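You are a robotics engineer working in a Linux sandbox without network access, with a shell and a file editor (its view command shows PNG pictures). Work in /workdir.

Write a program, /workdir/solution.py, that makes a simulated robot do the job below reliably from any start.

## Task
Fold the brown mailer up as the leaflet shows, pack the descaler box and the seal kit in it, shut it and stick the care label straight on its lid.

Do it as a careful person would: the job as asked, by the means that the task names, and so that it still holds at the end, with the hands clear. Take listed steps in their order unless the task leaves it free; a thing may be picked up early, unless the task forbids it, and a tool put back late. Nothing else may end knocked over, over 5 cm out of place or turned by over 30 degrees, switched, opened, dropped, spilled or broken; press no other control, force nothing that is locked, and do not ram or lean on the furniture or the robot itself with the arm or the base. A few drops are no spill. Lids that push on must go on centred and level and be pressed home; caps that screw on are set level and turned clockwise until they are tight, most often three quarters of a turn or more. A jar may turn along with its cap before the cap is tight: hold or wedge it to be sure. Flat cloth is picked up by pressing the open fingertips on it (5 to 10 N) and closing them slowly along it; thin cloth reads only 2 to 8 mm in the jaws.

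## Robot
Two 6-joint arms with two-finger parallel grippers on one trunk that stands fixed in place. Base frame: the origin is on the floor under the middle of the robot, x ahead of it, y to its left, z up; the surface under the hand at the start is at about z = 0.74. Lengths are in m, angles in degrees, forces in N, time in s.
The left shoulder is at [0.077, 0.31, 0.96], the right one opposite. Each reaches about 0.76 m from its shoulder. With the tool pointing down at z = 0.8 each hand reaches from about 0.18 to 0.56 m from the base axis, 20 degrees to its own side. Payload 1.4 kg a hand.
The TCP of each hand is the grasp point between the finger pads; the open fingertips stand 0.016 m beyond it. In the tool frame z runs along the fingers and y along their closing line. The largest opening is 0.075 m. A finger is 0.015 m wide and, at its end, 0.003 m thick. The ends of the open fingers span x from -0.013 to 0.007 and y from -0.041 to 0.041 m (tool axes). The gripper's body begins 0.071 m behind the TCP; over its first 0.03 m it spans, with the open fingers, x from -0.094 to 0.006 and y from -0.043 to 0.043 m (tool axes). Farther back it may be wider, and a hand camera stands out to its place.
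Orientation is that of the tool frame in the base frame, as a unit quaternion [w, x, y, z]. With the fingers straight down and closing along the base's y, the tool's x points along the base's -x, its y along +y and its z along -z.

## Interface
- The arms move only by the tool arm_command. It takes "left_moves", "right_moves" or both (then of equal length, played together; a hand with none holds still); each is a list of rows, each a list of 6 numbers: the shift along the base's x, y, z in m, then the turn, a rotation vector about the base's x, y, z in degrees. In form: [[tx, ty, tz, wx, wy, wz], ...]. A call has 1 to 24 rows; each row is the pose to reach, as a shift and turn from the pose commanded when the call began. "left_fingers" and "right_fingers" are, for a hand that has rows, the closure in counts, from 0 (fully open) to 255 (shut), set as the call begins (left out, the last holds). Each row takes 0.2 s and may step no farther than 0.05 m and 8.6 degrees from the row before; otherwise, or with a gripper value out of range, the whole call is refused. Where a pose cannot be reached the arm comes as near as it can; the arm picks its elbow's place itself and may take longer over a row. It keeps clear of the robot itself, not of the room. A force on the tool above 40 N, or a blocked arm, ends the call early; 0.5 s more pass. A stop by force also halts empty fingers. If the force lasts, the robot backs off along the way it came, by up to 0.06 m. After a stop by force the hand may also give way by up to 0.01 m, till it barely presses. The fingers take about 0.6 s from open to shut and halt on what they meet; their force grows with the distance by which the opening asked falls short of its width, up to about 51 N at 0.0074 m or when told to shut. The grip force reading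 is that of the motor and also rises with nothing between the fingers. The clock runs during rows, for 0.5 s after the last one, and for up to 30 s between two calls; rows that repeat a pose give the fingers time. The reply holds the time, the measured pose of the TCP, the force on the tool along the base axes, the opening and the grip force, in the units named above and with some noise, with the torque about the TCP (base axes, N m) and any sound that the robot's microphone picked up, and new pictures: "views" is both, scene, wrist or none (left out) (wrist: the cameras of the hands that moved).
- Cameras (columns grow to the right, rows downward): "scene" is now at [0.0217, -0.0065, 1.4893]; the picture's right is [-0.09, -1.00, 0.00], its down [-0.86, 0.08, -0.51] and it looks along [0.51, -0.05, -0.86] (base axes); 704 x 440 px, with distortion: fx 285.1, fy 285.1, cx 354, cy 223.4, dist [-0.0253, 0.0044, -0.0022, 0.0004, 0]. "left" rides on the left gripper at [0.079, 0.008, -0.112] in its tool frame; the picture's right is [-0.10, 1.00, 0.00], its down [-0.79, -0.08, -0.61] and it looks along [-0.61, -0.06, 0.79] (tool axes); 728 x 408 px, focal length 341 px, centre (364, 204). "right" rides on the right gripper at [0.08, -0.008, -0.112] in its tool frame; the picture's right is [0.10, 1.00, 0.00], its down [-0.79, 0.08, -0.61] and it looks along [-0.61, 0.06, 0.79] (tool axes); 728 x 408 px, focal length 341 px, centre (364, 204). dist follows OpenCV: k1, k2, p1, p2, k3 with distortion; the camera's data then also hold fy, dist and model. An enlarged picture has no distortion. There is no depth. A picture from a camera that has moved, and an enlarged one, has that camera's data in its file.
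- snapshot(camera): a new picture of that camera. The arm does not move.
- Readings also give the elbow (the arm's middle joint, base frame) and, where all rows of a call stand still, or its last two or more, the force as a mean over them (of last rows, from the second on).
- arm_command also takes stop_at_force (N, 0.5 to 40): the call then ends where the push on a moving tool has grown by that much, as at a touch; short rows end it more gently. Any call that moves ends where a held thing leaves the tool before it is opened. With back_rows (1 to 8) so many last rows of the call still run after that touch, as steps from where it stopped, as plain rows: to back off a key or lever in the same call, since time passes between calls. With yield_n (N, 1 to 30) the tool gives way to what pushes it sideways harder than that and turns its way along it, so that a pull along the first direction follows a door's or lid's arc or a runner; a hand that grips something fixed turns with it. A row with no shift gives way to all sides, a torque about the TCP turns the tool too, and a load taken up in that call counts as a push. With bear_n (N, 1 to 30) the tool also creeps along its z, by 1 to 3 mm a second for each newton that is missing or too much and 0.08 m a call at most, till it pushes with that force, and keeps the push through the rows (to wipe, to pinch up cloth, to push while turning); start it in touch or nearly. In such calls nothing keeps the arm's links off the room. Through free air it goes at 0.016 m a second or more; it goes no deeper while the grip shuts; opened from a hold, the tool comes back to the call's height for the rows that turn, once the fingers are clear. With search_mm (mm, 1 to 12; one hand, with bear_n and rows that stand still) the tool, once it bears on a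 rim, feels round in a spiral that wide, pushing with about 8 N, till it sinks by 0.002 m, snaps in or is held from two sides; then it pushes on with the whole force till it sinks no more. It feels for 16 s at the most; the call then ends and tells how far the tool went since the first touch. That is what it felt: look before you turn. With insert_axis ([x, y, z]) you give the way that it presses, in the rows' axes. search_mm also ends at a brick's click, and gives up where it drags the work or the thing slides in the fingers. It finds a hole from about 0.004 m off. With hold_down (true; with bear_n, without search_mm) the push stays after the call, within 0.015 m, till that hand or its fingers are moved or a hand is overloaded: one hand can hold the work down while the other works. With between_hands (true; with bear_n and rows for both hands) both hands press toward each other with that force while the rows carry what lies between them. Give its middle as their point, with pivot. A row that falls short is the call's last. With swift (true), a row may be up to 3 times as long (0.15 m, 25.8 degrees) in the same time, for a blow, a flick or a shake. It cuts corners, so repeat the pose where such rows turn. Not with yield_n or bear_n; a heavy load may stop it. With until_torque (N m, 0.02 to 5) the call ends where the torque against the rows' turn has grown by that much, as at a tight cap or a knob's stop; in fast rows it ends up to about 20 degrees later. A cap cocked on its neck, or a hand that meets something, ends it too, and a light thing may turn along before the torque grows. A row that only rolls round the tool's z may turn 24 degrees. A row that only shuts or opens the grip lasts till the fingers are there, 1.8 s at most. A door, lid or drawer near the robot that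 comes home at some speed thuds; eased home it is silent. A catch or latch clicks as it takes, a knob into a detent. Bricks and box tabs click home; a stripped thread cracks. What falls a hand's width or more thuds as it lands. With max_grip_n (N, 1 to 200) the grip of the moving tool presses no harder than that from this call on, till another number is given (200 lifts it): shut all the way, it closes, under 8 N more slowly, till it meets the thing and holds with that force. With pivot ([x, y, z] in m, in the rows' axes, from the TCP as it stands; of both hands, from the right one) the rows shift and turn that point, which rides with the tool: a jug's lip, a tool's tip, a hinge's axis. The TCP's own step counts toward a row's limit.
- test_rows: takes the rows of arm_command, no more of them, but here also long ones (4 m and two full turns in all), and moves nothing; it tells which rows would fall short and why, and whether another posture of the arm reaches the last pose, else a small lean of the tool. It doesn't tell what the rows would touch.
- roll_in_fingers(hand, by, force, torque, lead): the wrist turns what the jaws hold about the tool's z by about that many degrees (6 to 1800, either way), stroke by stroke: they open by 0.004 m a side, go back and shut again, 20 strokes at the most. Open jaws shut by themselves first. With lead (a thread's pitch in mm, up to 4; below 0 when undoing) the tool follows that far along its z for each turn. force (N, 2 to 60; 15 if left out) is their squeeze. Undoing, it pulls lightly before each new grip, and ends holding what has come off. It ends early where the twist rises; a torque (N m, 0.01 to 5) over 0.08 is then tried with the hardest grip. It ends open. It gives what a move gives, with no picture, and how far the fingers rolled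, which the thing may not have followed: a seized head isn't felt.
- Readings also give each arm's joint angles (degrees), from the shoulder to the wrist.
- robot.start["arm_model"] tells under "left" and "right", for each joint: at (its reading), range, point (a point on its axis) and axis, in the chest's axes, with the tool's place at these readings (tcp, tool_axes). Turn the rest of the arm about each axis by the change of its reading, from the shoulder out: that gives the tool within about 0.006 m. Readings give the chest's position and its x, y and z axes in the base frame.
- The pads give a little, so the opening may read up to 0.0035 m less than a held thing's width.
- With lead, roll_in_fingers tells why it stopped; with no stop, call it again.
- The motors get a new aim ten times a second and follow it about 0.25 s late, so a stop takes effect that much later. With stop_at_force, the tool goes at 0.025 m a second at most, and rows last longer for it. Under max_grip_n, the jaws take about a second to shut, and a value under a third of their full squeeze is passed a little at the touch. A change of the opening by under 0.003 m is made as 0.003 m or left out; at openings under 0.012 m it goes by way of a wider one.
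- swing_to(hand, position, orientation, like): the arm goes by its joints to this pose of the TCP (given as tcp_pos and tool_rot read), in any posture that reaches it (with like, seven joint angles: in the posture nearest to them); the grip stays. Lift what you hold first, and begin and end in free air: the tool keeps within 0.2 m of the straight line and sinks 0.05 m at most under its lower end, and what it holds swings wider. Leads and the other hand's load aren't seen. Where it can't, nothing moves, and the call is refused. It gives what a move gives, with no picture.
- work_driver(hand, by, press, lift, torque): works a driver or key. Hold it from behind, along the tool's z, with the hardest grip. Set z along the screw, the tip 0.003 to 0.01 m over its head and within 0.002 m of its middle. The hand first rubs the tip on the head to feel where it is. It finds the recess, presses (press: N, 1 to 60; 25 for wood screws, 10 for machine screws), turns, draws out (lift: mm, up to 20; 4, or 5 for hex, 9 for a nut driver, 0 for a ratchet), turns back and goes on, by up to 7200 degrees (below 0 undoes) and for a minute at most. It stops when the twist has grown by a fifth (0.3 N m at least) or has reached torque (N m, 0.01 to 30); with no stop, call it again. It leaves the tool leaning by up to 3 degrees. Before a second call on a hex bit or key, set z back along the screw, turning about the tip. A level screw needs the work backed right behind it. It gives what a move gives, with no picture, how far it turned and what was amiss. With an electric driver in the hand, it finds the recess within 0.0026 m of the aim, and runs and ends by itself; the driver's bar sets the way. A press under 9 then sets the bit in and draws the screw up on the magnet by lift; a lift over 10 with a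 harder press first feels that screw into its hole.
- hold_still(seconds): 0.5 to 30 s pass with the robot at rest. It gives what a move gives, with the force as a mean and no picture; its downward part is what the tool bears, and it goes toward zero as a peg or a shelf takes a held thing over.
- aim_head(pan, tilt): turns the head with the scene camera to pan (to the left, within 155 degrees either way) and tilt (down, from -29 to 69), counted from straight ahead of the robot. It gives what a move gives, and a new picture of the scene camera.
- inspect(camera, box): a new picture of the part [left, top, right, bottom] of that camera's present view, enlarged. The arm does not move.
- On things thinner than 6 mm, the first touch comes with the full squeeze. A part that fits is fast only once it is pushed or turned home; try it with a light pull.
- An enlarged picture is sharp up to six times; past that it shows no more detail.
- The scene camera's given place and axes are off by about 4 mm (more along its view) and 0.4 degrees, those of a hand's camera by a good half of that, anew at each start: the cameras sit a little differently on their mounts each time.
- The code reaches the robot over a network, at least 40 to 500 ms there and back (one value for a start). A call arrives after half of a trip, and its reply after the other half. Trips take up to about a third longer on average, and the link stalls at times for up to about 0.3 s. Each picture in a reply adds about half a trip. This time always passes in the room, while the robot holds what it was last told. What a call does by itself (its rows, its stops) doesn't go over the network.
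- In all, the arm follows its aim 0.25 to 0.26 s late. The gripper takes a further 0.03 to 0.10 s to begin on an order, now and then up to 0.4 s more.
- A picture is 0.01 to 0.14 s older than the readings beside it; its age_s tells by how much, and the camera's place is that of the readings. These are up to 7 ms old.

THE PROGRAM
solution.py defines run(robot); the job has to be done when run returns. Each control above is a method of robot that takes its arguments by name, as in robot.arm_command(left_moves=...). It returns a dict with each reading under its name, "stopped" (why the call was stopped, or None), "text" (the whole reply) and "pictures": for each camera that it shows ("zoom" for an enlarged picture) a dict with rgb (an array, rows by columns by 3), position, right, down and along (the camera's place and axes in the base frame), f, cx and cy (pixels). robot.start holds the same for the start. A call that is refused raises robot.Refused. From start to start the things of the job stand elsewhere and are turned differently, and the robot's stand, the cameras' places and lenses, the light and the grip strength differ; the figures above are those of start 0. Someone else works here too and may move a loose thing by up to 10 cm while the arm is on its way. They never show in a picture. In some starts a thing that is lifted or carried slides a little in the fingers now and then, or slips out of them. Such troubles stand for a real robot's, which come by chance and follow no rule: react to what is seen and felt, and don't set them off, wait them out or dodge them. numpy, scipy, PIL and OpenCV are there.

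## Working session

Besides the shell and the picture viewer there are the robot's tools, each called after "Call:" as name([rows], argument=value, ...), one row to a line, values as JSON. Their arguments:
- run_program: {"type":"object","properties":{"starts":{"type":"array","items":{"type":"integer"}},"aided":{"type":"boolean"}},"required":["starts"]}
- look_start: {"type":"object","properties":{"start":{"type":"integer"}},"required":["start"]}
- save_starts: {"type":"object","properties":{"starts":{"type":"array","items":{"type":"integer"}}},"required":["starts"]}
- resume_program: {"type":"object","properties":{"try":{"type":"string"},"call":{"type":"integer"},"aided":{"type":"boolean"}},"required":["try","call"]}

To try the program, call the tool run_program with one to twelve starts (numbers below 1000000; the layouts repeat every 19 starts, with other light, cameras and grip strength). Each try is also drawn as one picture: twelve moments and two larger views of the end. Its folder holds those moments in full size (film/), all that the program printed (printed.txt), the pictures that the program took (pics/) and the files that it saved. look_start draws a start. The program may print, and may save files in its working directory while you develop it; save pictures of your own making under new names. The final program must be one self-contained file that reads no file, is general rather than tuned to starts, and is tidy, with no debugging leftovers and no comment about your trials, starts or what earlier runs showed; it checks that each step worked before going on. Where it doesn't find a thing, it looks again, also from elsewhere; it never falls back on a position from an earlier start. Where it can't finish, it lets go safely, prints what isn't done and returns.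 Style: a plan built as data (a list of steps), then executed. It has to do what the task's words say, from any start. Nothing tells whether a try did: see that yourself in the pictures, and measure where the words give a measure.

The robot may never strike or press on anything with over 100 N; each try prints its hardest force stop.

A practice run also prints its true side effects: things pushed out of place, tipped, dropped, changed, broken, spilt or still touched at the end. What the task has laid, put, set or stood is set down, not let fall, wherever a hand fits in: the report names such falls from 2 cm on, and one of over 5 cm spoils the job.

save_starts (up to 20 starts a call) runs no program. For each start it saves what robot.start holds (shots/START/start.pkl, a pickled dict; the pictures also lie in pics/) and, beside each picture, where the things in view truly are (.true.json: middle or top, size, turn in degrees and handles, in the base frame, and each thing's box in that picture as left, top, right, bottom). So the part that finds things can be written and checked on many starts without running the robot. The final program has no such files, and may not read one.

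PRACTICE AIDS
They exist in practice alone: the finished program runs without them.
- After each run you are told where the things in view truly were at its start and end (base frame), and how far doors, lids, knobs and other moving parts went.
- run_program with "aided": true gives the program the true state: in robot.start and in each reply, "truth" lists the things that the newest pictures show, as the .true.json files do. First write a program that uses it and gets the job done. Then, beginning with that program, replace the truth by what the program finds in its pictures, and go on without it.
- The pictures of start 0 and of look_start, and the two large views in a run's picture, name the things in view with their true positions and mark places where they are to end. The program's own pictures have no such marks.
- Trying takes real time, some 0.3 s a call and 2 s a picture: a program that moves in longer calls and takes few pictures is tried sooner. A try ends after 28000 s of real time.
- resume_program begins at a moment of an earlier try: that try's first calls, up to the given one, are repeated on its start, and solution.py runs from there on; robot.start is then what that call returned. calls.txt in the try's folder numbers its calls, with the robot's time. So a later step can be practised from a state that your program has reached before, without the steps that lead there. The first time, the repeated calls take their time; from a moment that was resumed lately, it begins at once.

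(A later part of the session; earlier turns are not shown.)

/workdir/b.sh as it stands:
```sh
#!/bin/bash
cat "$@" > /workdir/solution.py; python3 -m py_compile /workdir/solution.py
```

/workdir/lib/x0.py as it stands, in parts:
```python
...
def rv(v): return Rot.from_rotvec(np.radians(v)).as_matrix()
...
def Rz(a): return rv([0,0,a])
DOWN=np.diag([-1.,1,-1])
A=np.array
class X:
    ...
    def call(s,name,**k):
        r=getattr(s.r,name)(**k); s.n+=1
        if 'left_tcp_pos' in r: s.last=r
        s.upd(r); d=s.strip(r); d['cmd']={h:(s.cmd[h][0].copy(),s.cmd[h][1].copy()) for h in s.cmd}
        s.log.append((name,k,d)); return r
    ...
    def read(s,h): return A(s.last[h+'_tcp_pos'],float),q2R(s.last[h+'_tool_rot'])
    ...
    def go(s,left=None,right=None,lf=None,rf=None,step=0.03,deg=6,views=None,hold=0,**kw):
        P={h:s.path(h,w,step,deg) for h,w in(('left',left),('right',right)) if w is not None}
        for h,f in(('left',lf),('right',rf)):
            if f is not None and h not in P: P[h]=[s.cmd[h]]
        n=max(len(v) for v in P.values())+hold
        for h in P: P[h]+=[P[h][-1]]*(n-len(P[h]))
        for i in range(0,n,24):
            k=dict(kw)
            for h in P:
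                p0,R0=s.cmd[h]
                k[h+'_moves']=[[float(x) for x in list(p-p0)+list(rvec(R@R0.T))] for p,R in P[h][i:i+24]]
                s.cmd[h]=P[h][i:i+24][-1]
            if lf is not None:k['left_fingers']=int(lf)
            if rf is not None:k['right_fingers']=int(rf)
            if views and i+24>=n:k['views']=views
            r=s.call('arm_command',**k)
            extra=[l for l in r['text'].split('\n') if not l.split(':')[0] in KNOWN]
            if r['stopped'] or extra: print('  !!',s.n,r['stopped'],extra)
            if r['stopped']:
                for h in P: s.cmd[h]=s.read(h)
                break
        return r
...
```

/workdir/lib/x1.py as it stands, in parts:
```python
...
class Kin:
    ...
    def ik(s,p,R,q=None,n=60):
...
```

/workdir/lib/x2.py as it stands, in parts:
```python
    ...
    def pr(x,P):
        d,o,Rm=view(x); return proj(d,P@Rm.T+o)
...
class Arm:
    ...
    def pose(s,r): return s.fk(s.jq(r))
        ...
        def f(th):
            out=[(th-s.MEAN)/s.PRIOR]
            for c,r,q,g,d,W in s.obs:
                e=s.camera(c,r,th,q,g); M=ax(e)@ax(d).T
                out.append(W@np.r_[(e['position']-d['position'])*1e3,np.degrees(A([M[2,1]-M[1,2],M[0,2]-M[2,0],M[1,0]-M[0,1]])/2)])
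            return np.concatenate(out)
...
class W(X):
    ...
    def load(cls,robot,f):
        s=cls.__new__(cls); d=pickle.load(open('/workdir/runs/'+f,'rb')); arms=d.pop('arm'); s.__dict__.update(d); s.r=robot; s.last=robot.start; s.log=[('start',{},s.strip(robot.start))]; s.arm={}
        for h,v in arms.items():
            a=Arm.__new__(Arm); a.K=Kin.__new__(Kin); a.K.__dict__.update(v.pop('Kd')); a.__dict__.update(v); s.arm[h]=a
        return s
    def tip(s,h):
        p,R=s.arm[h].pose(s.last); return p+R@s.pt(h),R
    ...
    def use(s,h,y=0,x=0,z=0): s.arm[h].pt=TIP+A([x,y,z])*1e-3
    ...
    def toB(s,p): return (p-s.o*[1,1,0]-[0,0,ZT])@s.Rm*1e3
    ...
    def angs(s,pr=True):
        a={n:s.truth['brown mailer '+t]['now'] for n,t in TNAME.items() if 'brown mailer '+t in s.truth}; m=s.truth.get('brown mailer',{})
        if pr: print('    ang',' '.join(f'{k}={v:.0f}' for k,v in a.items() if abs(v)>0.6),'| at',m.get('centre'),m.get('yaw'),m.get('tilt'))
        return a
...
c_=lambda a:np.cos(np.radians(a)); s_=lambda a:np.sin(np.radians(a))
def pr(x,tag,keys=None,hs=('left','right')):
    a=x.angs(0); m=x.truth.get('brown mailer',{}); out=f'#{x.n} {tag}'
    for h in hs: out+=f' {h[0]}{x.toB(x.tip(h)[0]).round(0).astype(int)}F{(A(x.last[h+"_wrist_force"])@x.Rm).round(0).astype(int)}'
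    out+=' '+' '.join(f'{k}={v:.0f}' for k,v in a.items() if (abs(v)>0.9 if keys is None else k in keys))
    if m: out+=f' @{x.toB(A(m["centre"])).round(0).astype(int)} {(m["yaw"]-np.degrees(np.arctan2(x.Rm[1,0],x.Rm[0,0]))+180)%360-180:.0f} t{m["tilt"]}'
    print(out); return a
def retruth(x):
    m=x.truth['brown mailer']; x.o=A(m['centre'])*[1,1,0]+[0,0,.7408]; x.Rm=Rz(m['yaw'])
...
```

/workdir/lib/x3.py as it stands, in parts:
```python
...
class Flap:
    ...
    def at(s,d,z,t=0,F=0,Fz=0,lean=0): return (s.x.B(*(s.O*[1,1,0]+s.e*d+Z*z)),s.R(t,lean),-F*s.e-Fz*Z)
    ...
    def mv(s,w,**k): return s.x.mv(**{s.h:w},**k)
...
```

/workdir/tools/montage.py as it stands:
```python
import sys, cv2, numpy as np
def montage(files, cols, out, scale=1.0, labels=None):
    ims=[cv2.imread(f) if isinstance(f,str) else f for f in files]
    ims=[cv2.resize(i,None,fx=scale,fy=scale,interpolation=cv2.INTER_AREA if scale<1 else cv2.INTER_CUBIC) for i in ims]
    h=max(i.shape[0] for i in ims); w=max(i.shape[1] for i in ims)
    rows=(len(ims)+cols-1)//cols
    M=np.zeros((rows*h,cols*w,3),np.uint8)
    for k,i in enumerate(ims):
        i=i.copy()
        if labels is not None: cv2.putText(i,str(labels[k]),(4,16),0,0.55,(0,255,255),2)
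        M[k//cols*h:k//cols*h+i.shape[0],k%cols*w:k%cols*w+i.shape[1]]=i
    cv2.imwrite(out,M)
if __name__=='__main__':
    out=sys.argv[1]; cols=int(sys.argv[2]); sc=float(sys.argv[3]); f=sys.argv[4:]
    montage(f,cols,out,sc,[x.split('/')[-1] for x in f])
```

```bash
cd /workdir
python3 - <<'E'
import re
s=open('lib/x0.py').read()
s=s.replace("""            if r['stopped'] or extra: print('  !!',s.n,r['stopped'],extra)
""","""            if r['stopped'] or extra: print('  !!',s.n,r['stopped'],[e[:150] for e in extra])
            if any('reach' in e or 'meet' in e for e in extra): raise RuntimeError('short')
""")
open('lib/x0.py','w').write(s)
E
grep -h '!!' runs/*/printed.txt | cut -c1-400 | sort | uniq | head -12
cat > scratch/reach.py <<'E'
exec(open('/workdir/lib/x0.py').read()); exec(open('/workdir/lib/x1.py').read())
st=pickle.load(open('/workdir/shots/14/start.pkl','rb'))
K=Kin(st['arm_model']['right'],A(st['chest position'])); print(K.lim, K.pt, K.tcp)
def tool(yaw,tx=0,ty=0): return rv([tx,ty,0])@Rz(yaw)@DOWN
for (yaw,tx,ty) in[(0,0,0),(0,35,0),(0,0,-35),(0,30,-30),(90,0,-30),(90,0,30),(0,60,0)]:
    R=tool(yaw,tx,ty); print(yaw,tx,ty,R[:,2].round(2))
    for y in(-.3,-.2,-.1,0,.1):
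        ok=[x for x in np.arange(.15,.75,.02) if K.ik(A([x,y,.75])-R[:,2]*.016,R)[1]<1e-4]
        print('   y',y,(round(min(ok),2),round(max(ok),2)) if ok else None,end='')
    print()
E
python3 scratch/reach.py
```

```text
  !! 10 None ['left_mean force: [-1.03, -0.13, -0.13]', 'right_mean force: [-1.16, -1.0, -0.49]']
  !! 100 None ['stops so far: 1, the hardest at 43 N']
  !! 101 None ['stops so far: 1, the hardest at 43 N']
  !! 103 stopped in row 10 (right hand): the force on the tool passed its limit at 40 N (the readings are from after the stop); the commanded pose is now the measured one ['stops so far: 2, the hardest at 43 N', 'stopped in row 10 (right hand): the force on the tool passed its limit at 40 N (the readings are from after the stop); the commanded pose is now the measured one']
  !! 12 None ['left_mean force: [-0.91, -0.25, -0.08]', 'right_mean force: [1.36, 1.02, 0.24]']
  !! 14 None ['left_mean force: [-1.03, -0.36, -0.31]', 'right_mean force: [1.76, 1.46, 0.62]']
  !! 16 None ['left_mean force: [-0.85, -0.38, -0.59]', 'right_mean force: [0.54, 0.46, -0.36]']
  !! 18 None ['left_mean force: [-0.78, -0.16, -0.45]', 'right_mean force: [0.83, 0.65, 0.48]']
  !! 20 None ['left_mean force: [-0.9, -0.16, -0.54]', 'right_mean force: [0.25, 0.44, 0.21]']
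  !! 22 None ["right hand out of reach, approached as far as the arm can: row 2 (row 2: the arm would meet the robot's body; short by 0.004 m and 0.0 degrees)"]
  !! 23 None ['left_mean force: [-0.56, -0.34, -0.3]', 'right_mean force: [1.18, 1.38, 0.67]']
  !! 25 None ["right hand out of reach, approached as far as the arm can: row 2 (row 2: the arm would meet the robot's body; short by 0.005 m and 0.0 degrees)"]
[[-148.  173.]
 [ -88.  118.]
 [   2.  175.]
 [ -88.   88.]
 [   2.  178.]
 [-118.  118.]] [[ 0.0599 -0.3     0.9192]
 [ 0.0796 -0.2965  0.9601]
 [ 0.1029 -0.2923  1.223 ]
 [ 0.3512 -0.2482  1.2184]
 [ 0.3905 -0.2412  1.1446]
 [ 0.3518 -0.2479  1.1091]] [ 0.3084 -0.247   0.9778]
0 0 0 [ 0.  0. -1.]
   y -0.3 (np.float64(0.15), np.float64(0.55))   y -0.2 (np.float64(0.15), np.float64(0.53))   y -0.1 (np.float64(0.15), np.float64(0.51))   y 0 (np.float64(0.15), np.float64(0.45))   y 0.1 (np.float64(0.15), np.float64(0.37))
0 35 0 [ 0.    0.57 -0.82]
   y -0.3 (np.float64(0.15), np.float64(0.53))   y -0.2 (np.float64(0.15), np.float64(0.55))   y -0.1 (np.float64(0.15), np.float64(0.55))   y 0 (np.float64(0.15), np.float64(0.53))   y 0.1 (np.float64(0.15), np.float64(0.49))
0 0 -35 [ 0.57  0.   -0.82]
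   y -0.3 (np.float64(0.29), np.float64(0.69))   y -0.2 (np.float64(0.21), np.float64(0.69))   y -0.1 (np.float64(0.15), np.float64(0.65))   y 0 (np.float64(0.15), np.float64(0.61))   y 0.1 (np.float64(0.15), np.float64(0.53))
0 30 -30 [ 0.48  0.48 -0.74]
   y -0.3 (np.float64(0.15), np.float64(0.67))   y -0.2 (np.float64(0.27), np.float64(0.67))   y -0.1 (np.float64(0.23), np.float64(0.67))   y 0 (np.float64(0.15), np.float64(0.65))   y 0.1 (np.float64(0.15), np.float64(0.59))
90 0 -30 [ 0.5   0.   -0.87]
   y -0.3 (np.float64(0.29), np.float64(0.71))   y -0.2 (np.float64(0.15), np.float64(0.69))   y -0.1 (np.float64(0.15), np.float64(0.65))   y 0 (np.float64(0.15), np.float64(0.59))   y 0.1 (np.float64(0.15), np.float64(0.49))
90 0 30 [-0.5   0.   -0.87]
   y -0.3 (np.float64(0.15), np.float64(0.43))   y -0.2 (np.float64(0.15), np.float64(0.41))   y -0.1 (np.float64(0.15), np.float64(0.37))   y 0 (np.float64(0.15), np.float64(0.31))   y 0.1 (np.float64(0.15), np.float64(0.21))
0 60 0 [ 0.    0.87 -0.5 ]
   y -0.3 (np.float64(0.15), np.float64(0.47))   y -0.2 (np.float64(0.15), np.float64(0.53))   y -0.1 (np.float64(0.15), np.float64(0.55))   y 0 (np.float64(0.15), np.float64(0.55))   y 0.1 (np.float64(0.15), np.float64(0.53))
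```

```bash
cd /workdir; cat > exp/e12.py <<'E'
STATE='021_start14/state_31.pkl'
def main(x):
    B=x.B; RL=tool(0,-35); f=Flap(x,'right',(45,-46),(0,-1),57.8,90); P=lambda t:pr(x,t)
    x.mv(left=[(B(-15,0,80),RL),(B(-15,0,10),RL),(B(-15,0,3),RL),(B(-15,0,3),RL,(0,0,-15))],right=[f.at(70,90),f.at(70,20)],lf=255,rf=255,views='wrist'); P('hold')
    x.call('snapshot',camera='right'); e=f.L+3
    for t,F in[(0,4),(0,8),(8,4),(8,8),(-8,4),(4,6)]:
        f.mv([f.at(e+8,15,t),f.at(e+5,4,t),f.at(e+4,0,t,0,1)],step=.005,hold=1)
        f.mv([f.at(e,0,t,F,1),f.at(e,0,t,F,1),f.at(e,0,t,F)],step=.001,hold=1); out=f'{t},{F}:'
        for z in(0,2,4,6,8,11,14):
            if z: f.mv([f.at(e,z,t,F)],step=.001)
            p=x.toB(x.tip('right')[0]); a=x.angs(0).get('front',-9); out+=f' ({p[1]:.1f},{p[2]:.1f}|{a})'
            if p[1]>-96: break
        f.mv([f.at(e+8,max(z,8),t)],step=.005); print(out,'->',x.angs(0).get('front'),x.toB(A(x.truth['brown mailer']['centre'])).round(),x.truth['brown mailer']['yaw'])
E
./b.sh lib/x[0-3].py exp/e12.py
```

```text
(no output)
```

Call:
resume_program(try="021_start14", call=31, aided=true)

```text
start 14: the program ran to its end; ended at 128 s after 27 calls; force stops 0; side effects: cs box is still touched; picture: runs/024_start14/film.png
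truly, at the start (base frame, m): brown mailer middle [0.319, -0.082, 0.741], turned -91.0 degrees; descaler box middle [0.352, 0.183, 0.757], turned -109.0 degrees; brown mailer inside top [0.323, -0.082, 0.742], turned -91.0 degrees; seal kit middle [0.433, 0.159, 0.757], turned -104.0 degrees; care label middle [0.389, -0.513, 0.815], turned -55.0 degrees; brown mailer right inner wall middle [0.316, -0.253, 0.741], turned to -0.0 degrees (shut 90.0, open 0.0); brown mailer right wall top middle [0.316, -0.223, 0.741], turned to -0.0 degrees (shut 90.0, open 0.0); brown mailer right outer wall middle [0.317, -0.192, 0.741], turned to -0.0 degrees (shut 90.0, open 0.0); brown mailer right front ear middle [0.244, -0.178, 0.741], turned to -0.0 degrees (shut 90.0, open 0.0); brown mailer right back ear middle [0.39, -0.181, 0.741], turned to 0.0 degrees (shut 90.0, open 0.0); trim ring middle [0.481, 0.39, 0.758], turned -90.0 degrees; trim ring middle [0.481, 0.32, 0.758], turned -90.0 degrees; brown mailer right lid wing middle [0.467, -0.178, 0.741], turned to 0.0 degrees (shut 90.0, open 0.0); brown mailer front wall middle [0.245, -0.08, 0.741], turned to 0.0 degrees (shut 90.0, open 0.0); brown mailer back wall middle [0.394, -0.083, 0.741], turned to -0.0 degrees (shut 90.0, open 0.0); panel dial middle [0.529, 0.39, 0.756], turned -90.0 degrees
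truly, at the end (base frame, m): brown mailer middle [0.382, -0.071, 0.741], turned -88.0 degrees; descaler box middle [0.36, 0.195, 0.757], turned -100.0 degrees; brown mailer inside top [0.386, -0.071, 0.742], turned -88.0 degrees; seal kit middle [0.442, 0.183, 0.757], turned -96.0 degrees; brown mailer front wall middle [0.308, -0.073, 0.741], turned to 0.7 degrees (shut 90.0, open 0.0); brown mailer back wall middle [0.457, -0.068, 0.741], turned to 0.0 degrees (shut 90.0, open 0.0); brown mailer right front ear middle [0.312, -0.171, 0.741], turned to 0.0 degrees (shut 90.0, open 0.0); brown mailer left outer wall middle [0.379, 0.039, 0.741], turned to 0.4 degrees (shut 90.0, open 0.0); brown mailer left back ear middle [0.452, 0.03, 0.741], turned to 0.4 degrees (shut 90.0, open 0.0); brown mailer left front ear middle [0.306, 0.025, 0.742], turned to 0.5 degrees (shut 90.0, open 0.0); brown mailer left wall top middle [0.378, 0.071, 0.741], turned to 0.2 degrees (shut 90.0, open 0.0); brown mailer right outer wall middle [0.386, -0.181, 0.741], turned to 0.2 degrees (shut 90.0, open 0.0); brown mailer right back ear middle [0.459, -0.167, 0.741], turned to 0.1 degrees (shut 90.0, open 0.0); brown mailer left inner wall middle [0.377, 0.101, 0.742], turned to 0.1 degrees (shut 90.0, open 0.0); brown mailer lid middle [0.531, -0.066, 0.741], turned to -0.0 degrees (shut 90.0, open 0.0); brown mailer right wall top middle [0.387, -0.212, 0.741], turned to 0.0 degrees (shut 90.0, open 0.0)
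truly, parts that move: brown mailer right inner wall turns from 90 (shut) to 0 (open) degrees: -0 at the start, -0 to -0 on the way, 0 at the end; brown mailer right wall top turns from 90 (shut) to 0 (open) degrees: -0 at the start, -0 to 0.1 on the way, 0 at the end; brown mailer right outer wall turns from 90 (shut) to 0 (open) degrees: -0 at the start, -0 to 0.2 on the way, 0.2 at the end; brown mailer right front ear turns from 90 (shut) to 0 (open) degrees: -0 at the start, -0 to -0 on the way, 0 at the end; brown mailer right back ear turns from 90 (shut) to 0 (open) degrees: 0 at the start, 0 to 0.1 on the way, 0.1 at the end; brown mailer right lid wing turns from 90 (shut) to 0 (open) degrees: 0 at the start, 0 to 0 on the way, 0 at the end; brown mailer front wall turns from 90 (shut) to 0 (open) degrees: 0 at the start, 0 to 5 on the way, 0.7 at the end; brown mailer back wall turns from 90 (shut) to 0 (open) degrees: -0 at the start, -0 to -0 on the way, 0 at the end
#33 hold l[-17  -1  -2]F[ 0  1 16] r[  47 -118   20]F[0 1 0]  @[-1 -1  1] -0 t0
0,4: (-103.3,2.7|1.1) (-103.3,3.6|1.3) (-91.4,8.7|1.1) -> 1.1 [-1. -1.  1.] -91.0
0,8: (-96.4,3.9|2.4) (-95.6,7.3|5.0) -> 0.5 [-1.  4.  1.] -88.0
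8,4: (-97.4,2.7|0.5) (-89.4,8.6|0.4) -> 0.4 [-1.  4.  1.] -88.0
8,8: (-71.5,10.9|0.1) -> 0.1 [-1.  4.  1.] -88.0
-8,4: (-97.0,1.7|0.4) (-96.8,4.3|2.6) (-93.5,7.5|1.1) -> 1.1 [-1.  4.  1.] -88.0
4,6: (-81.2,7.1|0.7) -> 0.7 [-1.  4.  1.] -88.0
end call 58 real 32
```

```bash
cd /workdir
cat > lib/x3.py <<'E'
Z=A([0,0,1.])
class Flap:
    def __init__(s,x,h,O,e,L,yaw,lean=0,name=None):
        s.x=x; s.h=h; s.O=A([*O,.75]); s.e=A([*e,0.]); s.L=L; s.yaw=yaw; s.lean=lean; s.name=name
    def R(s,t): return s.x.Rm@rv(t*np.cross(Z,s.e))@rv(s.lean*s.e)@Rz(90+s.yaw)@DOWN
    def pad(s,w=75):
        x=s.x; a=x.arm[s.h]; x.use(s.h,y=np.sign(s.R(0)[:,1]@x.Rm@s.e)*w/2,x=0 if s.lean==0 else 6*np.sign(s.R(0)[2,0])*-1)
    def at(s,d,z,t=0,F=0,Fz=0): return (s.x.B(*(s.O*[1,1,0]+s.e*d+Z*z)),s.R(t),-F*s.e-Fz*Z)
    def arc(s,th,r,n,t=0,F=0): return s.at(r*c_(th)+n*s_(th),.75+r*s_(th)-n*c_(th),t,F,0)
    def mv(s,w,**k): return s.x.mv(**{s.h:w},**k)
    def st(s):
        x=s.x; p=x.toB(x.tip(s.h)[0])-s.O*[1,1,0]; return f' ({p@s.e-s.L:.1f},{p[2]:.1f}|{x.angs(0).get(s.name)})'
E
cat > exp/e13.py <<'E'
STATE='021_start14/state_31.pkl'
def main(x):
    B=x.B; RL=tool(0,-35); f=Flap(x,'right',(52,-46),(0,-1),57.8,90,name='front'); P=lambda t:pr(x,t); f.pad(); L=f.L
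    x.mv(left=[(B(-20,0,80),RL),(B(-20,0,10),RL),(B(-20,0,3),RL),(B(-20,0,3),RL,(0,0,-22))],right=[f.at(70,90,5),f.at(70,20,5)],lf=255,rf=0,views='wrist'); P('hold')
    x.call('snapshot',camera='right')
    for t1,t2,F,Fz in[(4,10,5,3),(4,10,4,2),(4,15,5,3),(4,6,5,3),(8,8,5,3)]:
        retruth(x); out=f'{t1,t2,F,Fz}'
        f.mv([f.at(L+8,8,t1),f.at(L+4,3,t1),f.at(L+4,0,t1,0,Fz)],step=.005,hold=1); out+=f.st()
        f.mv([f.at(L,0,t1,F,Fz),f.at(L,0,t1,F+.5*Fz,Fz)],step=.002); out+=f.st()
        f.mv([f.at(L,0,t1,F),f.at(L,2.5,t1,F)],step=.0013); out+=f.st()
        f.mv([f.at(L+2,2.5,t1),f.at(L+3,0,t2,0,Fz)],step=.002); out+=' |'+f.st()
        f.mv([f.at(L,0,t2,F,Fz),f.at(L,0,t2,F+.5*Fz,Fz)],step=.002); out+=f.st()
        f.mv([f.at(L,0,t2,F),f.at(L,3,t2,F)],step=.0015); out+=f.st()
        f.mv([f.at(L-.5,7,t2,F)],step=.002); out+=f.st()
        f.mv([f.at(L+8,8,t2)],step=.005); out+=f.st()
        f.mv([f.at(L-12,12,t1),f.at(L-12,3,t1),f.at(L-12,1.5,t1,0,4),f.at(L-12,10,t1)],step=.008); print(out+f.st(),x.toB(A(x.truth['brown mailer']['centre'])).round())
E
./b.sh lib/x[0-3].py exp/e13.py
```

```text
(no output)
```

Call:
resume_program(try="021_start14", call=31, aided=true)

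```text
start 14: the program ran to its end; ended at 164 s after 48 calls; force stops 0; side effects: cs box is still touched; picture: runs/025_start14/film.png
truly, at the start (base frame, m): brown mailer middle [0.319, -0.082, 0.741], turned -91.0 degrees; descaler box middle [0.352, 0.183, 0.757], turned -109.0 degrees; brown mailer inside top [0.323, -0.082, 0.742], turned -91.0 degrees; seal kit middle [0.433, 0.159, 0.757], turned -104.0 degrees; care label middle [0.389, -0.513, 0.815], turned -55.0 degrees; brown mailer right inner wall middle [0.316, -0.253, 0.741], turned to -0.0 degrees (shut 90.0, open 0.0); brown mailer right wall top middle [0.316, -0.223, 0.741], turned to -0.0 degrees (shut 90.0, open 0.0); brown mailer right outer wall middle [0.317, -0.192, 0.741], turned to -0.0 degrees (shut 90.0, open 0.0); brown mailer right front ear middle [0.244, -0.178, 0.741], turned to -0.0 degrees (shut 90.0, open 0.0); brown mailer right back ear middle [0.39, -0.181, 0.741], turned to 0.0 degrees (shut 90.0, open 0.0); trim ring middle [0.481, 0.39, 0.758], turned -90.0 degrees; trim ring middle [0.481, 0.32, 0.758], turned -90.0 degrees; brown mailer right lid wing middle [0.467, -0.178, 0.741], turned to 0.0 degrees (shut 90.0, open 0.0); brown mailer front wall middle [0.245, -0.08, 0.741], turned to 0.0 degrees (shut 90.0, open 0.0); brown mailer back wall middle [0.394, -0.083, 0.741], turned to -0.0 degrees (shut 90.0, open 0.0); panel dial middle [0.529, 0.39, 0.756], turned -90.0 degrees
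truly, at the end (base frame, m): brown mailer middle [0.379, -0.071, 0.741], turned -90.0 degrees; descaler box middle [0.36, 0.195, 0.757], turned -100.0 degrees; brown mailer inside top [0.383, -0.072, 0.742], turned -90.0 degrees; seal kit middle [0.442, 0.183, 0.757], turned -96.0 degrees; brown mailer right front ear middle [0.305, -0.169, 0.741], turned to 0.0 degrees (shut 90.0, open 0.0); brown mailer front wall middle [0.304, -0.071, 0.741], turned to 0.0 degrees (shut 90.0, open 0.0); brown mailer back wall middle [0.454, -0.072, 0.741], turned to 0.0 degrees (shut 90.0, open 0.0); brown mailer left outer wall middle [0.379, 0.039, 0.741], turned to 0.3 degrees (shut 90.0, open 0.0); brown mailer right outer wall middle [0.378, -0.181, 0.741], turned to 0.1 degrees (shut 90.0, open 0.0); brown mailer left back ear middle [0.452, 0.026, 0.741], turned to 0.2 degrees (shut 90.0, open 0.0); brown mailer left front ear middle [0.306, 0.027, 0.741], turned to 0.4 degrees (shut 90.0, open 0.0); brown mailer right wall top middle [0.378, -0.213, 0.741], turned to 0.0 degrees (shut 90.0, open 0.0); brown mailer left wall top middle [0.379, 0.07, 0.741], turned to 0.2 degrees (shut 90.0, open 0.0); brown mailer right inner wall middle [0.378, -0.243, 0.741], turned to -0.1 degrees (shut 90.0, open 0.0); brown mailer right back ear middle [0.452, -0.17, 0.741], turned to 0.1 degrees (shut 90.0, open 0.0); brown mailer left inner wall middle [0.379, 0.1, 0.742], turned to 0.1 degrees (shut 90.0, open 0.0)
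truly, parts that move: brown mailer right inner wall turns from 90 (shut) to 0 (open) degrees: -0 at the start, -0.1 to -0 on the way, -0.1 at the end; brown mailer right wall top turns from 90 (shut) to 0 (open) degrees: -0 at the start, -0 to 0.1 on the way, 0 at the end; brown mailer right outer wall turns from 90 (shut) to 0 (open) degrees: -0 at the start, -0 to 0.1 on the way, 0.1 at the end; brown mailer right front ear turns from 90 (shut) to 0 (open) degrees: -0 at the start, -0 to 0.1 on the way, 0 at the end; brown mailer right back ear turns from 90 (shut) to 0 (open) degrees: 0 at the start, 0 to 0.1 on the way, 0.1 at the end; brown mailer right lid wing turns from 90 (shut) to 0 (open) degrees: 0 at the start, 0 to 0 on the way, 0 at the end; brown mailer front wall turns from 90 (shut) to 0 (open) degrees: 0 at the start, 0 to 8.2 on the way, 0 at the end; brown mailer back wall turns from 90 (shut) to 0 (open) degrees: -0 at the start, -0 to 0.1 on the way, 0 at the end
#33 hold l[-23  -2  -4]F[-1  0 22] r[  54 -117   19]F[0 1 0]  @[-1 -1  1] -0 t0
(4, 10, 5, 3) (4.4,0.4|0.0) (-4.4,0.9|0.0) (-4.2,4.3|2.8) | (3.5,1.4|0.9) (-4.6,2.0|0.8) (-4.2,5.5|4.1) (-4.8,8.9|7.3) (8.3,8.7|0.0) (-7.4,9.0|0.0) [0. 0. 1.]
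(4, 10, 4, 2) (5.1,0.6|0.0) (-4.5,1.0|0.0) (-4.5,4.3|2.6) | (3.3,1.4|1.1) (-4.7,1.9|1.1) (-4.8,5.0|3.8) (-4.8,8.0|6.9) (7.6,8.6|0.1) (-8.0,8.9|0.0) [-0.  1.  1.]
(4, 15, 5, 3) (5.2,0.6|0.0) (-4.1,1.2|0.0) (-4.3,5.2|3.5) | (5.0,1.5|1.0) (-4.3,2.1|0.3) (-4.0,6.4|4.2) (-18.1,14.6|0.5) (8.3,8.3|0.5) (-7.8,7.6|0.0) [0. 0. 1.]
(4, 6, 5, 3) (5.0,0.6|0.0) (-4.9,1.4|0.0) (-4.7,4.2|2.7) | (3.7,0.9|1.1) (-5.0,1.4|1.0) (-5.0,5.1|4.2) (-5.4,9.0|8.1) (7.5,8.5|0.0) (-7.6,8.6|0.0) [-0.  1.  1.]
(8, 8, 5, 3) (5.3,0.9|0.0) (-3.2,1.7|0.1) (-18.1,9.3|1.1) | (3.4,0.9|1.1) (-3.4,1.8|0.3) (-3.3,6.2|4.3) (-3.6,9.8|8.2) (8.8,8.3|0.1) (-12.2,11.7|0.0) [0. 0. 1.]
end call 79 real 61
```

```bash
cd /workdir; cat > exp/e14.py <<'E'
STATE='021_start14/state_31.pkl'
def main(x):
    B=x.B; RL=tool(0,-35); f=Flap(x,'right',(52,-46),(0,-1),57.8,90,name='front'); P=lambda t:pr(x,t); f.pad(); L=f.L
    x.mv(left=[(B(-20,0,80),RL),(B(-20,0,10),RL),(B(-20,0,3),RL),(B(-20,0,3),RL,(0,0,-22))],right=[f.at(70,90,5),f.at(70,20,5)],lf=255,rf=0,views='wrist'); P('hold')
    x.call('snapshot',camera='right')
    for two,t2,t3,F,Fz,lean in[(0,3,3,5,3,0),(1,3,3,5,3,0),(1,3,10,5,3,0),(1,3,10,8,3,0),(1,3,10,5,6,0),(0,3,10,5,3,20),(0,3,10,5,3,-20),(0,3,10,5,8,0)]:
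        retruth(x); out=f'{two,t2,t3,F,Fz,lean}'; t1=3
        w=[f.at(L+8,8,t1),f.at(L+4,3,t1),f.at(L+4,0,t1,0,Fz)]; f.mv(w,step=.005); w=[]
        if two: f.mv([f.at(L,0,t1,5,3),f.at(L,0,t1,6.5,3),f.at(L,0,t1,5),f.at(L,2.5,t1,5),f.at(L,2.5,t1,5),f.at(L+1,2.5,t1),f.at(L+3,0,t2,0,Fz)],step=.002); out+=f.st()
        f.mv([f.at(L,0,t2,F,Fz),f.at(L,0,t2,F+.5*Fz,Fz),f.at(L,0,t2,F),f.at(L,4,t2,F)],step=.002); out+=f.st()
        f.lean=lean; f.mv([f.at(L-.3,6,t3,F)],step=.002); out+=f.st()
        x.call('hold_still',seconds=3); out+=f.st()
        f.mv([f.at(L-1,11,t3,F)],step=.002); out+=f.st()
        f.mv([f.at(L+8,11,t3)],step=.005); f.lean=0
        f.mv([f.at(L-12,14,t1),f.at(L-12,3,t1),f.at(L-12,1.5,t1,0,4),f.at(L-12,10,t1)],step=.008); print(out,x.angs(0)['front'],x.toB(A(x.truth['brown mailer']['centre'])).round())
E
./b.sh lib/x[0-3].py exp/e14.py
```

```text
(no output)
```

Call:
resume_program(try="021_start14", call=31, aided=true)

```text
start 14: the program crashed; ended at 182 s after 45 calls; force stops 1, the hardest at 40 N; side effects: cs box is still touched; picture: runs/026_start14/film.png
truly, at the start (base frame, m): brown mailer middle [0.319, -0.082, 0.741], turned -91.0 degrees; descaler box middle [0.352, 0.183, 0.757], turned -109.0 degrees; brown mailer inside top [0.323, -0.082, 0.742], turned -91.0 degrees; seal kit middle [0.433, 0.159, 0.757], turned -104.0 degrees; care label middle [0.389, -0.513, 0.815], turned -55.0 degrees; brown mailer right inner wall middle [0.316, -0.253, 0.741], turned to -0.0 degrees (shut 90.0, open 0.0); brown mailer right wall top middle [0.316, -0.223, 0.741], turned to -0.0 degrees (shut 90.0, open 0.0); brown mailer right outer wall middle [0.317, -0.192, 0.741], turned to -0.0 degrees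 (shut 90.0, open 0.0); brown mailer right front ear middle [0.244, -0.178, 0.741], turned to -0.0 degrees (shut 90.0, open 0.0); brown mailer right back ear middle [0.39, -0.181, 0.741], turned to 0.0 degrees (shut 90.0, open 0.0); trim ring middle [0.481, 0.39, 0.758], turned -90.0 degrees; trim ring middle [0.481, 0.32, 0.758], turned -90.0 degrees; brown mailer right lid wing middle [0.467, -0.178, 0.741], turned to 0.0 degrees (shut 90.0, open 0.0); brown mailer front wall middle [0.245, -0.08, 0.741], turned to 0.0 degrees (shut 90.0, open 0.0); brown mailer back wall middle [0.394, -0.083, 0.741], turned to -0.0 degrees (shut 90.0, open 0.0); panel dial middle [0.529, 0.39, 0.756], turned -90.0 degrees
truly, at the end (base frame, m): brown mailer middle [0.395, -0.069, 0.741], turned -82.0 degrees; descaler box middle [0.36, 0.197, 0.757], turned -100.0 degrees; brown mailer inside top [0.399, -0.068, 0.742], turned -82.0 degrees; seal kit middle [0.442, 0.185, 0.757], turned -95.0 degrees; care label middle [0.389, -0.513, 0.815], turned -55.0 degrees; brown mailer right front ear middle [0.336, -0.176, 0.742], turned to 0.1 degrees (shut 90.0, open 0.0); brown mailer front wall middle [0.321, -0.079, 0.742], turned to 1.1 degrees (shut 90.0, open 0.0); brown mailer left outer wall middle [0.38, 0.04, 0.741], turned to 0.0 degrees (shut 90.0, open 0.0); brown mailer back wall middle [0.47, -0.059, 0.741], turned to 0.1 degrees (shut 90.0, open 0.0); brown mailer right outer wall middle [0.41, -0.178, 0.741], turned to 0.2 degrees (shut 90.0, open 0.0); brown mailer left front ear middle [0.309, 0.019, 0.742], turned to 0.9 degrees (shut 90.0, open 0.0); brown mailer left back ear middle [0.454, 0.039, 0.741], turned to 0.4 degrees (shut 90.0, open 0.0); brown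 mailer right wall top middle [0.414, -0.209, 0.741], turned to 0.0 degrees (shut 90.0, open 0.0); brown mailer left wall top middle [0.376, 0.071, 0.741], turned to -0.0 degrees (shut 90.0, open 0.0); brown mailer right inner wall middle [0.418, -0.239, 0.741], turned to -0.0 degrees (shut 90.0, open 0.0); brown mailer left inner wall middle [0.372, 0.102, 0.741], turned to 0.0 degrees (shut 90.0, open 0.0)
truly, parts that move: brown mailer right inner wall turns from 90 (shut) to 0 (open) degrees: -0 at the start, -0.1 to -0 on the way, -0 at the end; brown mailer right wall top turns from 90 (shut) to 0 (open) degrees: -0 at the start, -0 to 0.1 on the way, 0 at the end; brown mailer right outer wall turns from 90 (shut) to 0 (open) degrees: -0 at the start, -0 to 0.3 on the way, 0.2 at the end; brown mailer right front ear turns from 90 (shut) to 0 (open) degrees: -0 at the start, -0 to 0.1 on the way, 0.1 at the end; brown mailer right back ear turns from 90 (shut) to 0 (open) degrees: 0 at the start, 0 to 0.3 on the way, 0.3 at the end; brown mailer right lid wing turns from 90 (shut) to 0 (open) degrees: 0 at the start, 0 to 0 on the way, 0 at the end; brown mailer front wall turns from 90 (shut) to 0 (open) degrees: 0 at the start, 0 to 12.3 on the way, 1.1 at the end; brown mailer back wall turns from 90 (shut) to 0 (open) degrees: -0 at the start, -0 to 0.1 on the way, 0.1 at the end
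ped in row 6 (left hand): the force on the tool passed its limit at 40 N (the readings are from after the stop); the commanded pose is now the measured one ['stops so far: 1, the hardest at 40 N', 'stopped in row 6 (left hand): the force on the tool passed its limit at 40 N (the readings are from after the stop); the commanded pose is now the mea']
  !! 61 None ['stops so far: 1, the hardest at 40 N']
  !! 63 None ['stops so far: 1, the hardest at 40 N']
  !! 64 None ['stops so far: 1, the hardest at 40 N']
  !! 65 None ['stops so far: 1, the hardest at 40 N']
(1, 3, 10, 8, 3, 0) (2.9,0.2|0.7) (-4.3,1.1|0.2) (-43.7,19.3|1.3) (-43.6,19.4|1.3) (-42.9,22.4|1.3) 1.2 [-1.  8.  1.]
  !! 66 None ['stops so far: 1, the hardest at 40 N']
  !! 67 None ['stops so far: 1, the hardest at 40 N']
  !! 68 None ['stops so far: 1, the hardest at 40 N']
  !! 69 None ['stops so far: 1, the hardest at 40 N']
  !! 71 None ['stops so far: 1, the hardest at 40 N']
  !! 72 None ['stops so far: 1, the hardest at 40 N']
  !! 73 None ['stops so far: 1, the hardest at 40 N']
(1, 3, 10, 5, 6, 0) (0.8,0.5|0.9) (-11.3,5.1|1.3) (-30.5,14.8|1.3) (-30.5,14.8|1.3) (-28.7,18.6|1.3) 1.2 [0. 6. 1.]
  !! 74 None ['stops so far: 1, the hardest at 40 N']
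  !! 75 None ['stops so far: 1, the hardest at 40 N']
  !! 76 None ['right hand out of reach, approached as far as the arm can: row 5 (row 5: the arm would meet the other arm; short by 0.003 m and 6.0 degrees)', 'stops so far: 1, the hardest at 40 N']
end call 76 real 76
Traceback (most recent call last):
  File "solution.py", line 311, in run
    try: main(x)
         ~~~~^^^
  File "solution.py", line 335, in main
    f.lean=lean; f.mv([f.at(L-.3,6,t3,F)],step=.002); out+=f.st()
                 ~~~~^^^^^^^^^^^^^^^^^^^^^^^^^^^^^^^
  File "solution.py", line 322, in mv
    def mv(s,w,**k): return s.x.mv(**{s.h:w},**k)
                            ~~~~~~^^^^^^^^^^^^^^^
  File "solution.py", line 258, in mv
    r=s.go(left=C.get('left'),right=C.get('right'),lf=lf,rf=rf,step=0.049,deg=8.5,views=views,hold=hold,**kw)
  File "solution.py", line 57, in go
    if any('reach' in e or 'meet' in e for e in extra): raise RuntimeError('short')
                                                        ^^^^^^^^^^^^^^^^^^^^^^^^^^^
RuntimeError: short
```

```bash
cd /workdir; head -8 runs/026_start14/printed.txt | cut -c1-250; cat > tools/ll.py <<'E'
import pickle,sys,glob,numpy as np
R=sorted(glob.glob('/workdir/runs/*'))[-1]; L=pickle.load(open(R+'/log.pkl','rb'))
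for i,(n,k,d) in enumerate(L):
    if 'left_wrist_force' in d: print(i,n,d['t'],d['left_wrist_force'],d['left_tcp_pos'],d['right_wrist_force'],(d.get('stopped') or '')[:30])
E
python3 tools/ll.py | head -32
```

```text
#33 hold l[-22  -2  -4]F[ 0  1 21] r[  55 -117   20]F[1 0 1]  @[-1 -1  1] -0 t0
(0, 3, 3, 5, 3, 0) (-4.4,5.4|3.8) (-4.3,7.6|6.0) (-4.4,7.6|6.1) (-8.8,13.5|0.0) 0.0 [0. 0. 1.]
(1, 3, 3, 5, 3, 0) (2.3,0.5|1.1) (-4.8,6.0|5.4) (-4.7,7.0|6.5) (-4.8,7.0|6.6) (-5.7,13.0|12.3) 0.0 [-0.  1.  1.]
(1, 3, 10, 5, 3, 0) (4.0,0.5|0.8) (-4.4,6.2|5.0) (-4.3,8.5|7.1) (-4.3,8.4|7.1) (-5.3,11.6|10.3) 0.0 [0. 0. 1.]
  !! 60 stopped in row 6 (left hand): the force on the tool passed its limit at 40 N (the readings are from after the stop); the commanded pose is now the measured one ['stops so far: 1, the hardest at 40 N', 'stopped in row 6 (left hand): the force 
  !! 61 None ['stops so far: 1, the hardest at 40 N']
  !! 63 None ['stops so far: 1, the hardest at 40 N']
  !! 64 None ['stops so far: 1, the hardest at 40 N']
0 start 81.0 [0.2, -0.3, -0.6] [0.2741, 0.4019, 0.9421] [0.2, 0.0, -0.7] 
1 arm_command 86.7 [0.5, 0.5, 0.8] [0.3776, -0.046, 0.7624] [-0.1, -1.2, 0.4] 
2 arm_command 89.5 [0.9, 0.3, 20.8] [0.3757, -0.044, 0.7558] [0.3, -0.8, 0.6] 
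4 arm_command 91.9 [1.5, 0.8, 21.4] [0.3759, -0.0438, 0.7556] [-1.9, -0.4, 5.9] 
5 arm_command 94.2 [0.0, 0.9, 22.3] [0.376, -0.0438, 0.7557] [-3.9, 1.0, -2.4] 
6 arm_command 95.2 [0.8, 0.8, 22.4] [0.376, -0.0438, 0.7557] [-3.3, 0.2, -2.7] 
7 hold_still 98.8 [0.6, 0.6, 22.9] [0.376, -0.0439, 0.7557] [-3.1, 0.3, -1.8] 
8 arm_command 100.1 [1.2, 1.5, 22.5] [0.3761, -0.0439, 0.7557] [-1.8, -0.1, -2.0] 
9 arm_command 101.3 [0.1, 1.1, 22.0] [0.3761, -0.0439, 0.7557] [-2.2, -2.2, 0.2] 
10 arm_command 103.8 [0.1, 0.7, 22.6] [0.3761, -0.0439, 0.7557] [1.3, 1.5, -3.0] 
11 arm_command 106.2 [0.4, 0.7, 22.1] [0.3761, -0.0439, 0.7557] [0.1, 0.7, 6.3] 
12 arm_command 109.7 [0.7, 1.2, 21.6] [0.3762, -0.044, 0.7557] [0.5, 0.3, 4.3] 
13 arm_command 112.0 [0.9, 0.8, 21.6] [0.3762, -0.044, 0.7556] [-3.8, 1.2, -1.5] 
14 arm_command 113.0 [0.7, 0.4, 22.4] [0.3762, -0.044, 0.7556] [-2.7, -0.1, -1.7] 
15 hold_still 116.7 [0.5, -0.3, 22.1] [0.3762, -0.044, 0.7556] [-2.1, 0.7, -1.7] 
16 arm_command 117.9 [-0.2, 0.8, 22.4] [0.3762, -0.044, 0.7557] [-5.2, -0.9, -0.9] 
17 arm_command 119.1 [-0.1, 0.9, 22.2] [0.3762, -0.044, 0.7557] [1.0, 0.0, -0.5] 
18 arm_command 121.5 [-0.6, 1.0, 23.0] [0.3762, -0.0441, 0.7557] [3.4, 2.7, -2.9] 
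19 arm_command 123.8 [0.2, 1.1, 21.8] [0.3762, -0.0441, 0.7557] [-0.2, -0.7, 5.2] 
20 arm_command 127.3 [-0.4, 1.3, 21.6] [0.3765, -0.044, 0.7557] [0.3, -1.1, 5.8] 
21 arm_command 129.5 [-0.2, 1.3, 21.9] [0.3765, -0.044, 0.7557] [-3.5, -0.2, -1.1] 
22 arm_command 130.6 [-0.5, 1.4, 22.8] [0.3765, -0.044, 0.7557] [-1.0, 3.1, -2.3] 
23 hold_still 134.2 [-0.5, 1.3, 22.1] [0.3766, -0.044, 0.7557] [-1.4, 0.8, -1.2] 
24 arm_command 135.4 [0.1, 1.1, 21.3] [0.3766, -0.044, 0.7557] [-3.0, -0.3, -2.6] 
25 arm_command 136.7 [-0.2, 2.2, 23.1] [0.3766, -0.0441, 0.7557] [2.4, 1.3, -1.6] 
26 arm_command 139.1 [-0.4, 1.4, 22.2] [0.3766, -0.0441, 0.7557] [0.2, -0.1, -3.2] 
27 arm_command 141.4 [-0.5, -0.2, 21.1] [0.3766, -0.0441, 0.7557] [-0.9, 0.7, 3.6] 
28 arm_command 144.8 [-1.2, 0.9, 20.5] [0.3766, -0.0441, 0.7557] [0.2, -1.1, 5.8] 
29 arm_command 146.6 [-0.6, -0.8, 0.6] [0.3776, -0.0492, 0.764] [-0.6, -0.5, -0.6] stopped in row 6 (left hand): 
30 arm_command 148.2 [-0.7, 0.4, 0.5] [0.3817, -0.0476, 0.7624] [-0.2, -3.2, 0.8] 
31 hold_still 151.8 [-0.3, 0.3, 0.8] [0.3817, -0.0476, 0.7623] [0.6, 0.3, 0.0] 
32 arm_command 153.0 [-0.2, 0.9, 0.0] [0.3817, -0.0476, 0.7623] [-1.1, -0.6, -1.3] 
```

```bash
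cd /workdir
cat > scratch/lay.py <<'E'
import json,glob,numpy as np
for s in range(19):
    T={}
    for f in glob.glob(f'/workdir/shots/{s}/pics/*.true.json'):
        for t in json.load(open(f))['things']: T[t['name']]=t
    g=lambda n:(f"({T[n]['centre'][0]:.2f},{T[n]['centre'][1]:+.2f}) {T[n]['yaw']:5.0f}" if n in T else '-'*18)
    print(f'{s:2d}',g('brown mailer'),'|',g('descaler box'),'|',g('seal kit'),'|',g('care label'))
E
python3 scratch/lay.py; sed -n 1,60p tools/util.py
```

```text
 0 (0.33,-0.06)   -56 | (0.41,+0.20)   -75 | (0.49,+0.23)   -70 | (0.29,-0.40)   -91
 1 (0.41,-0.04)  -104 | (0.56,+0.27)    16 | (0.54,+0.35)    21 | (0.43,-0.33)   -98
 2 (0.33,-0.11)   -94 | (0.28,+0.25)  -111 | (0.35,+0.22)  -106 | (0.32,-0.43)   -99
 3 (0.45,-0.04)  -109 | (0.48,+0.39)  -164 | (0.51,+0.31)  -159 | (0.54,-0.34)   -83
 4 (0.38,-0.03)  -110 | (0.40,+0.20)   -22 | (0.43,+0.28)   -17 | (0.49,-0.38)  -126
 5 (0.38,+0.06)   -96 | (0.37,+0.29)    -8 | (0.38,+0.37)    -3 | (0.47,-0.27)  -115
 6 (0.42,+0.02)  -106 | (0.40,+0.27)  -105 | (0.48,+0.25)  -100 | (0.52,-0.35)  -107
 7 (0.38,-0.03)   -57 | (0.50,+0.33)    82 | (0.41,+0.34)    88 | (0.39,-0.36)   -62
 8 (0.40,-0.09)  -111 | (0.49,+0.30)   -79 | (0.57,+0.32)   -74 | (0.47,-0.41)   -83
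 9 (0.47,-0.02)   130 | (0.48,+0.25)    53 | (0.41,+0.30)    58 | (0.52,-0.32)   -98
10 (0.32,-0.01)   -75 | (0.35,+0.28)  -157 | (0.39,+0.20)  -152 | (0.42,-0.36)   -79
11 (0.28,+0.11)  -106 | (0.34,+0.34)   -89 | (0.42,+0.35)   -84 | (0.31,-0.32)   -71
12 (0.47,-0.10)  -123 | (0.58,+0.27)  -173 | (0.59,+0.18)  -168 | (0.47,-0.47)   -83
13 (0.33,-0.15)  -115 | (0.49,+0.15)    42 | (0.43,+0.21)    47 | (0.47,-0.42)   -80
14 (0.32,-0.08)   -91 | (0.35,+0.18)  -109 | (0.43,+0.16)  -104 | (0.39,-0.51)   -55
15 (0.39,-0.17)   -69 | (0.43,+0.18)   -11 | (0.44,+0.26)    -6 | (0.46,-0.47)   -91
16 (0.38,-0.14)   -85 | (0.42,+0.21)    -5 | (0.42,+0.30)     0 | (0.50,-0.45)   -81
17 (0.43,+0.09)  -122 | (0.39,+0.39)  -149 | (0.44,+0.32)  -144 | (0.47,-0.33)   -95
18 (0.34,-0.01)  -100 | (0.34,+0.23)    49 | (0.27,+0.28)    54 | (0.31,-0.46)   -55
import sys,json,pickle,cv2,numpy as np
sys.path.insert(0,'/workdir/lib'); sys.path.insert(0,'/workdir/tools')
from x0 import *
from montage import montage
def loadpic(path):
    path=path.replace('.png','')
    c=json.load(open(path+'.json'))
    for k in('position','right','down','along','dist'):
        if k in c:c[k]=np.array(c[k],float)
    c['rgb']=cv2.imread(path+'.png')[:,:,::-1].copy(); return c
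def rectify(c,o,ex,ey,x0,x1,y0,y1,res):
    xs=np.arange(x0,x1,res); ys=np.arange(y1,y0,-res); X_,Y_=np.meshgrid(xs,ys)
    P=o+X_[...,None]*ex+Y_[...,None]*ey
    u=proj(c,P.reshape(-1,3)).reshape(*X_.shape,2).astype(np.float32)-0.5
    return cv2.remap(c['rgb'],u[...,0],u[...,1],cv2.INTER_CUBIC)
def grid(im,x0,x1,y0,y1,res,step=0.01):
    im=im.copy(); ov=im.copy()
    for x in np.arange(np.ceil(x0/step)*step,x1,step):
        i=int(round((x-x0)/res)); cv2.line(ov,(i,0),(i,im.shape[0]),(0,0,255),1); cv2.putText(im,str(int(round(x*1e3))),(i+1,10),0,0.33,(0,0,0),1);cv2.putText(ov,str(int(round(x*1e3))),(i+1,10),0,0.33,(0,0,0),1)
    for y in np.arange(np.ceil(y0/step)*step,y1,step):
        i=int(round((y1-y)/res)); cv2.line(ov,(0,i),(im.shape[1],i),(0,0,255),1); cv2.putText(im,str(int(round(y*1e3))),(1,i-1),0,0.33,(0,0,0),1);cv2.putText(ov,str(int(round(y*1e3))),(1,i-1),0,0.33,(0,0,0),1)
    return cv2.addWeighted(im,0.75,ov,0.25,0)
exec(open('/workdir/lib/x1.py').read())
from scipy.optimize import least_squares
from scipy.ndimage import map_coordinates
def cardness(rgb):
    f=cv2.GaussianBlur(rgb.astype(np.float32),(0,0),0.7)+8
    return np.log(f[...,0]/f[...,1])*0.6+np.log(f[...,0]/f[...,2])*0.4, f.mean(2)
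def samples(P,step=0.003):
    S=[];T=[]
    for a,b in zip(P,np.roll(P,-1,0)):
        L=np.linalg.norm(b-a)
        if L<0.006: continue
        n=max(1,int(L/step))
        for k in range(n): S.append(a+(b-a)*(k+.5)/n); T.append((b-a)/L)
    return A(S),A(T)
def fitcam(c,o,Rm,ranges=(40,25,12,6,4,3),dbg=None):
    S,T=samples(flat_outline()); S=S@Rm.T+o; T=T@Rm.T; N=np.cross(T,[0,0,1])
    cn,br=cardness(c['rgb']); H,W=cn.shape
    def cam(x):
        d=dict(c); R=rv(x[3:]); d['position']=c['position']+x[:3]*1e-3
        for k in('right','down','along'): d[k]=R@c[k]
        return d
    x=np.zeros(6)
    for rg in ranges:
        d=cam(x); u=proj(d,S); t=proj(d,S+T*1e-3)-u; t/=np.linalg.norm(t,axis=1)[:,None]; n=np.c_[t[:,1],-t[:,0]]
        n*=np.sign(((proj(d,S+N*1e-3)-u)*n).sum(1))[:,None]
        k=np.arange(-rg-3,rg+3.1,0.5); Q=u[:,None]+n[:,None]*k[None,:,None]-0.5
        v=map_coordinates(cn,[Q[...,1],Q[...,0]],order=1,cval=np.nan); b=map_coordinates(br,[Q[...,1],Q[...,0]],order=1,cval=np.nan)
        g=v[:,:-8]-v[:,8:]; g[(np.minimum(b[:,:-8],b[:,8:])<70)|~np.isfinite(g)]=0
        i=g.argmax(1); gm=g.max(1); ok=(gm>0.12)&((S-d['position'])@d['along']>0.02)
        wg=np.clip(g-0.6*gm[:,None],0,None)*(np.abs(np.arange(g.shape[1])[None]-i[:,None])<8); off=(wg*k[4:-4]).sum(1)/(wg.sum(1)+1e-9)
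        tg=u+n*off[:,None]
        if ok.sum()<30: return None
        f=lambda x:np.r_[((proj(cam(x),S[ok])-tg[ok])*n[ok]).sum(1),x[:3]/20,x[3:]/4]
        r=least_squares(f,x,loss='cauchy',f_scale=max(0.5,rg/6)); x=r.x
    res=r.fun[:-6]
    if dbg:
        im=c['rgb'][:,:,::-1].copy()
        for p in proj(cam(x),S): cv2.circle(im,(int(p[0]),int(p[1])),1,(255,0,0),-1)
```

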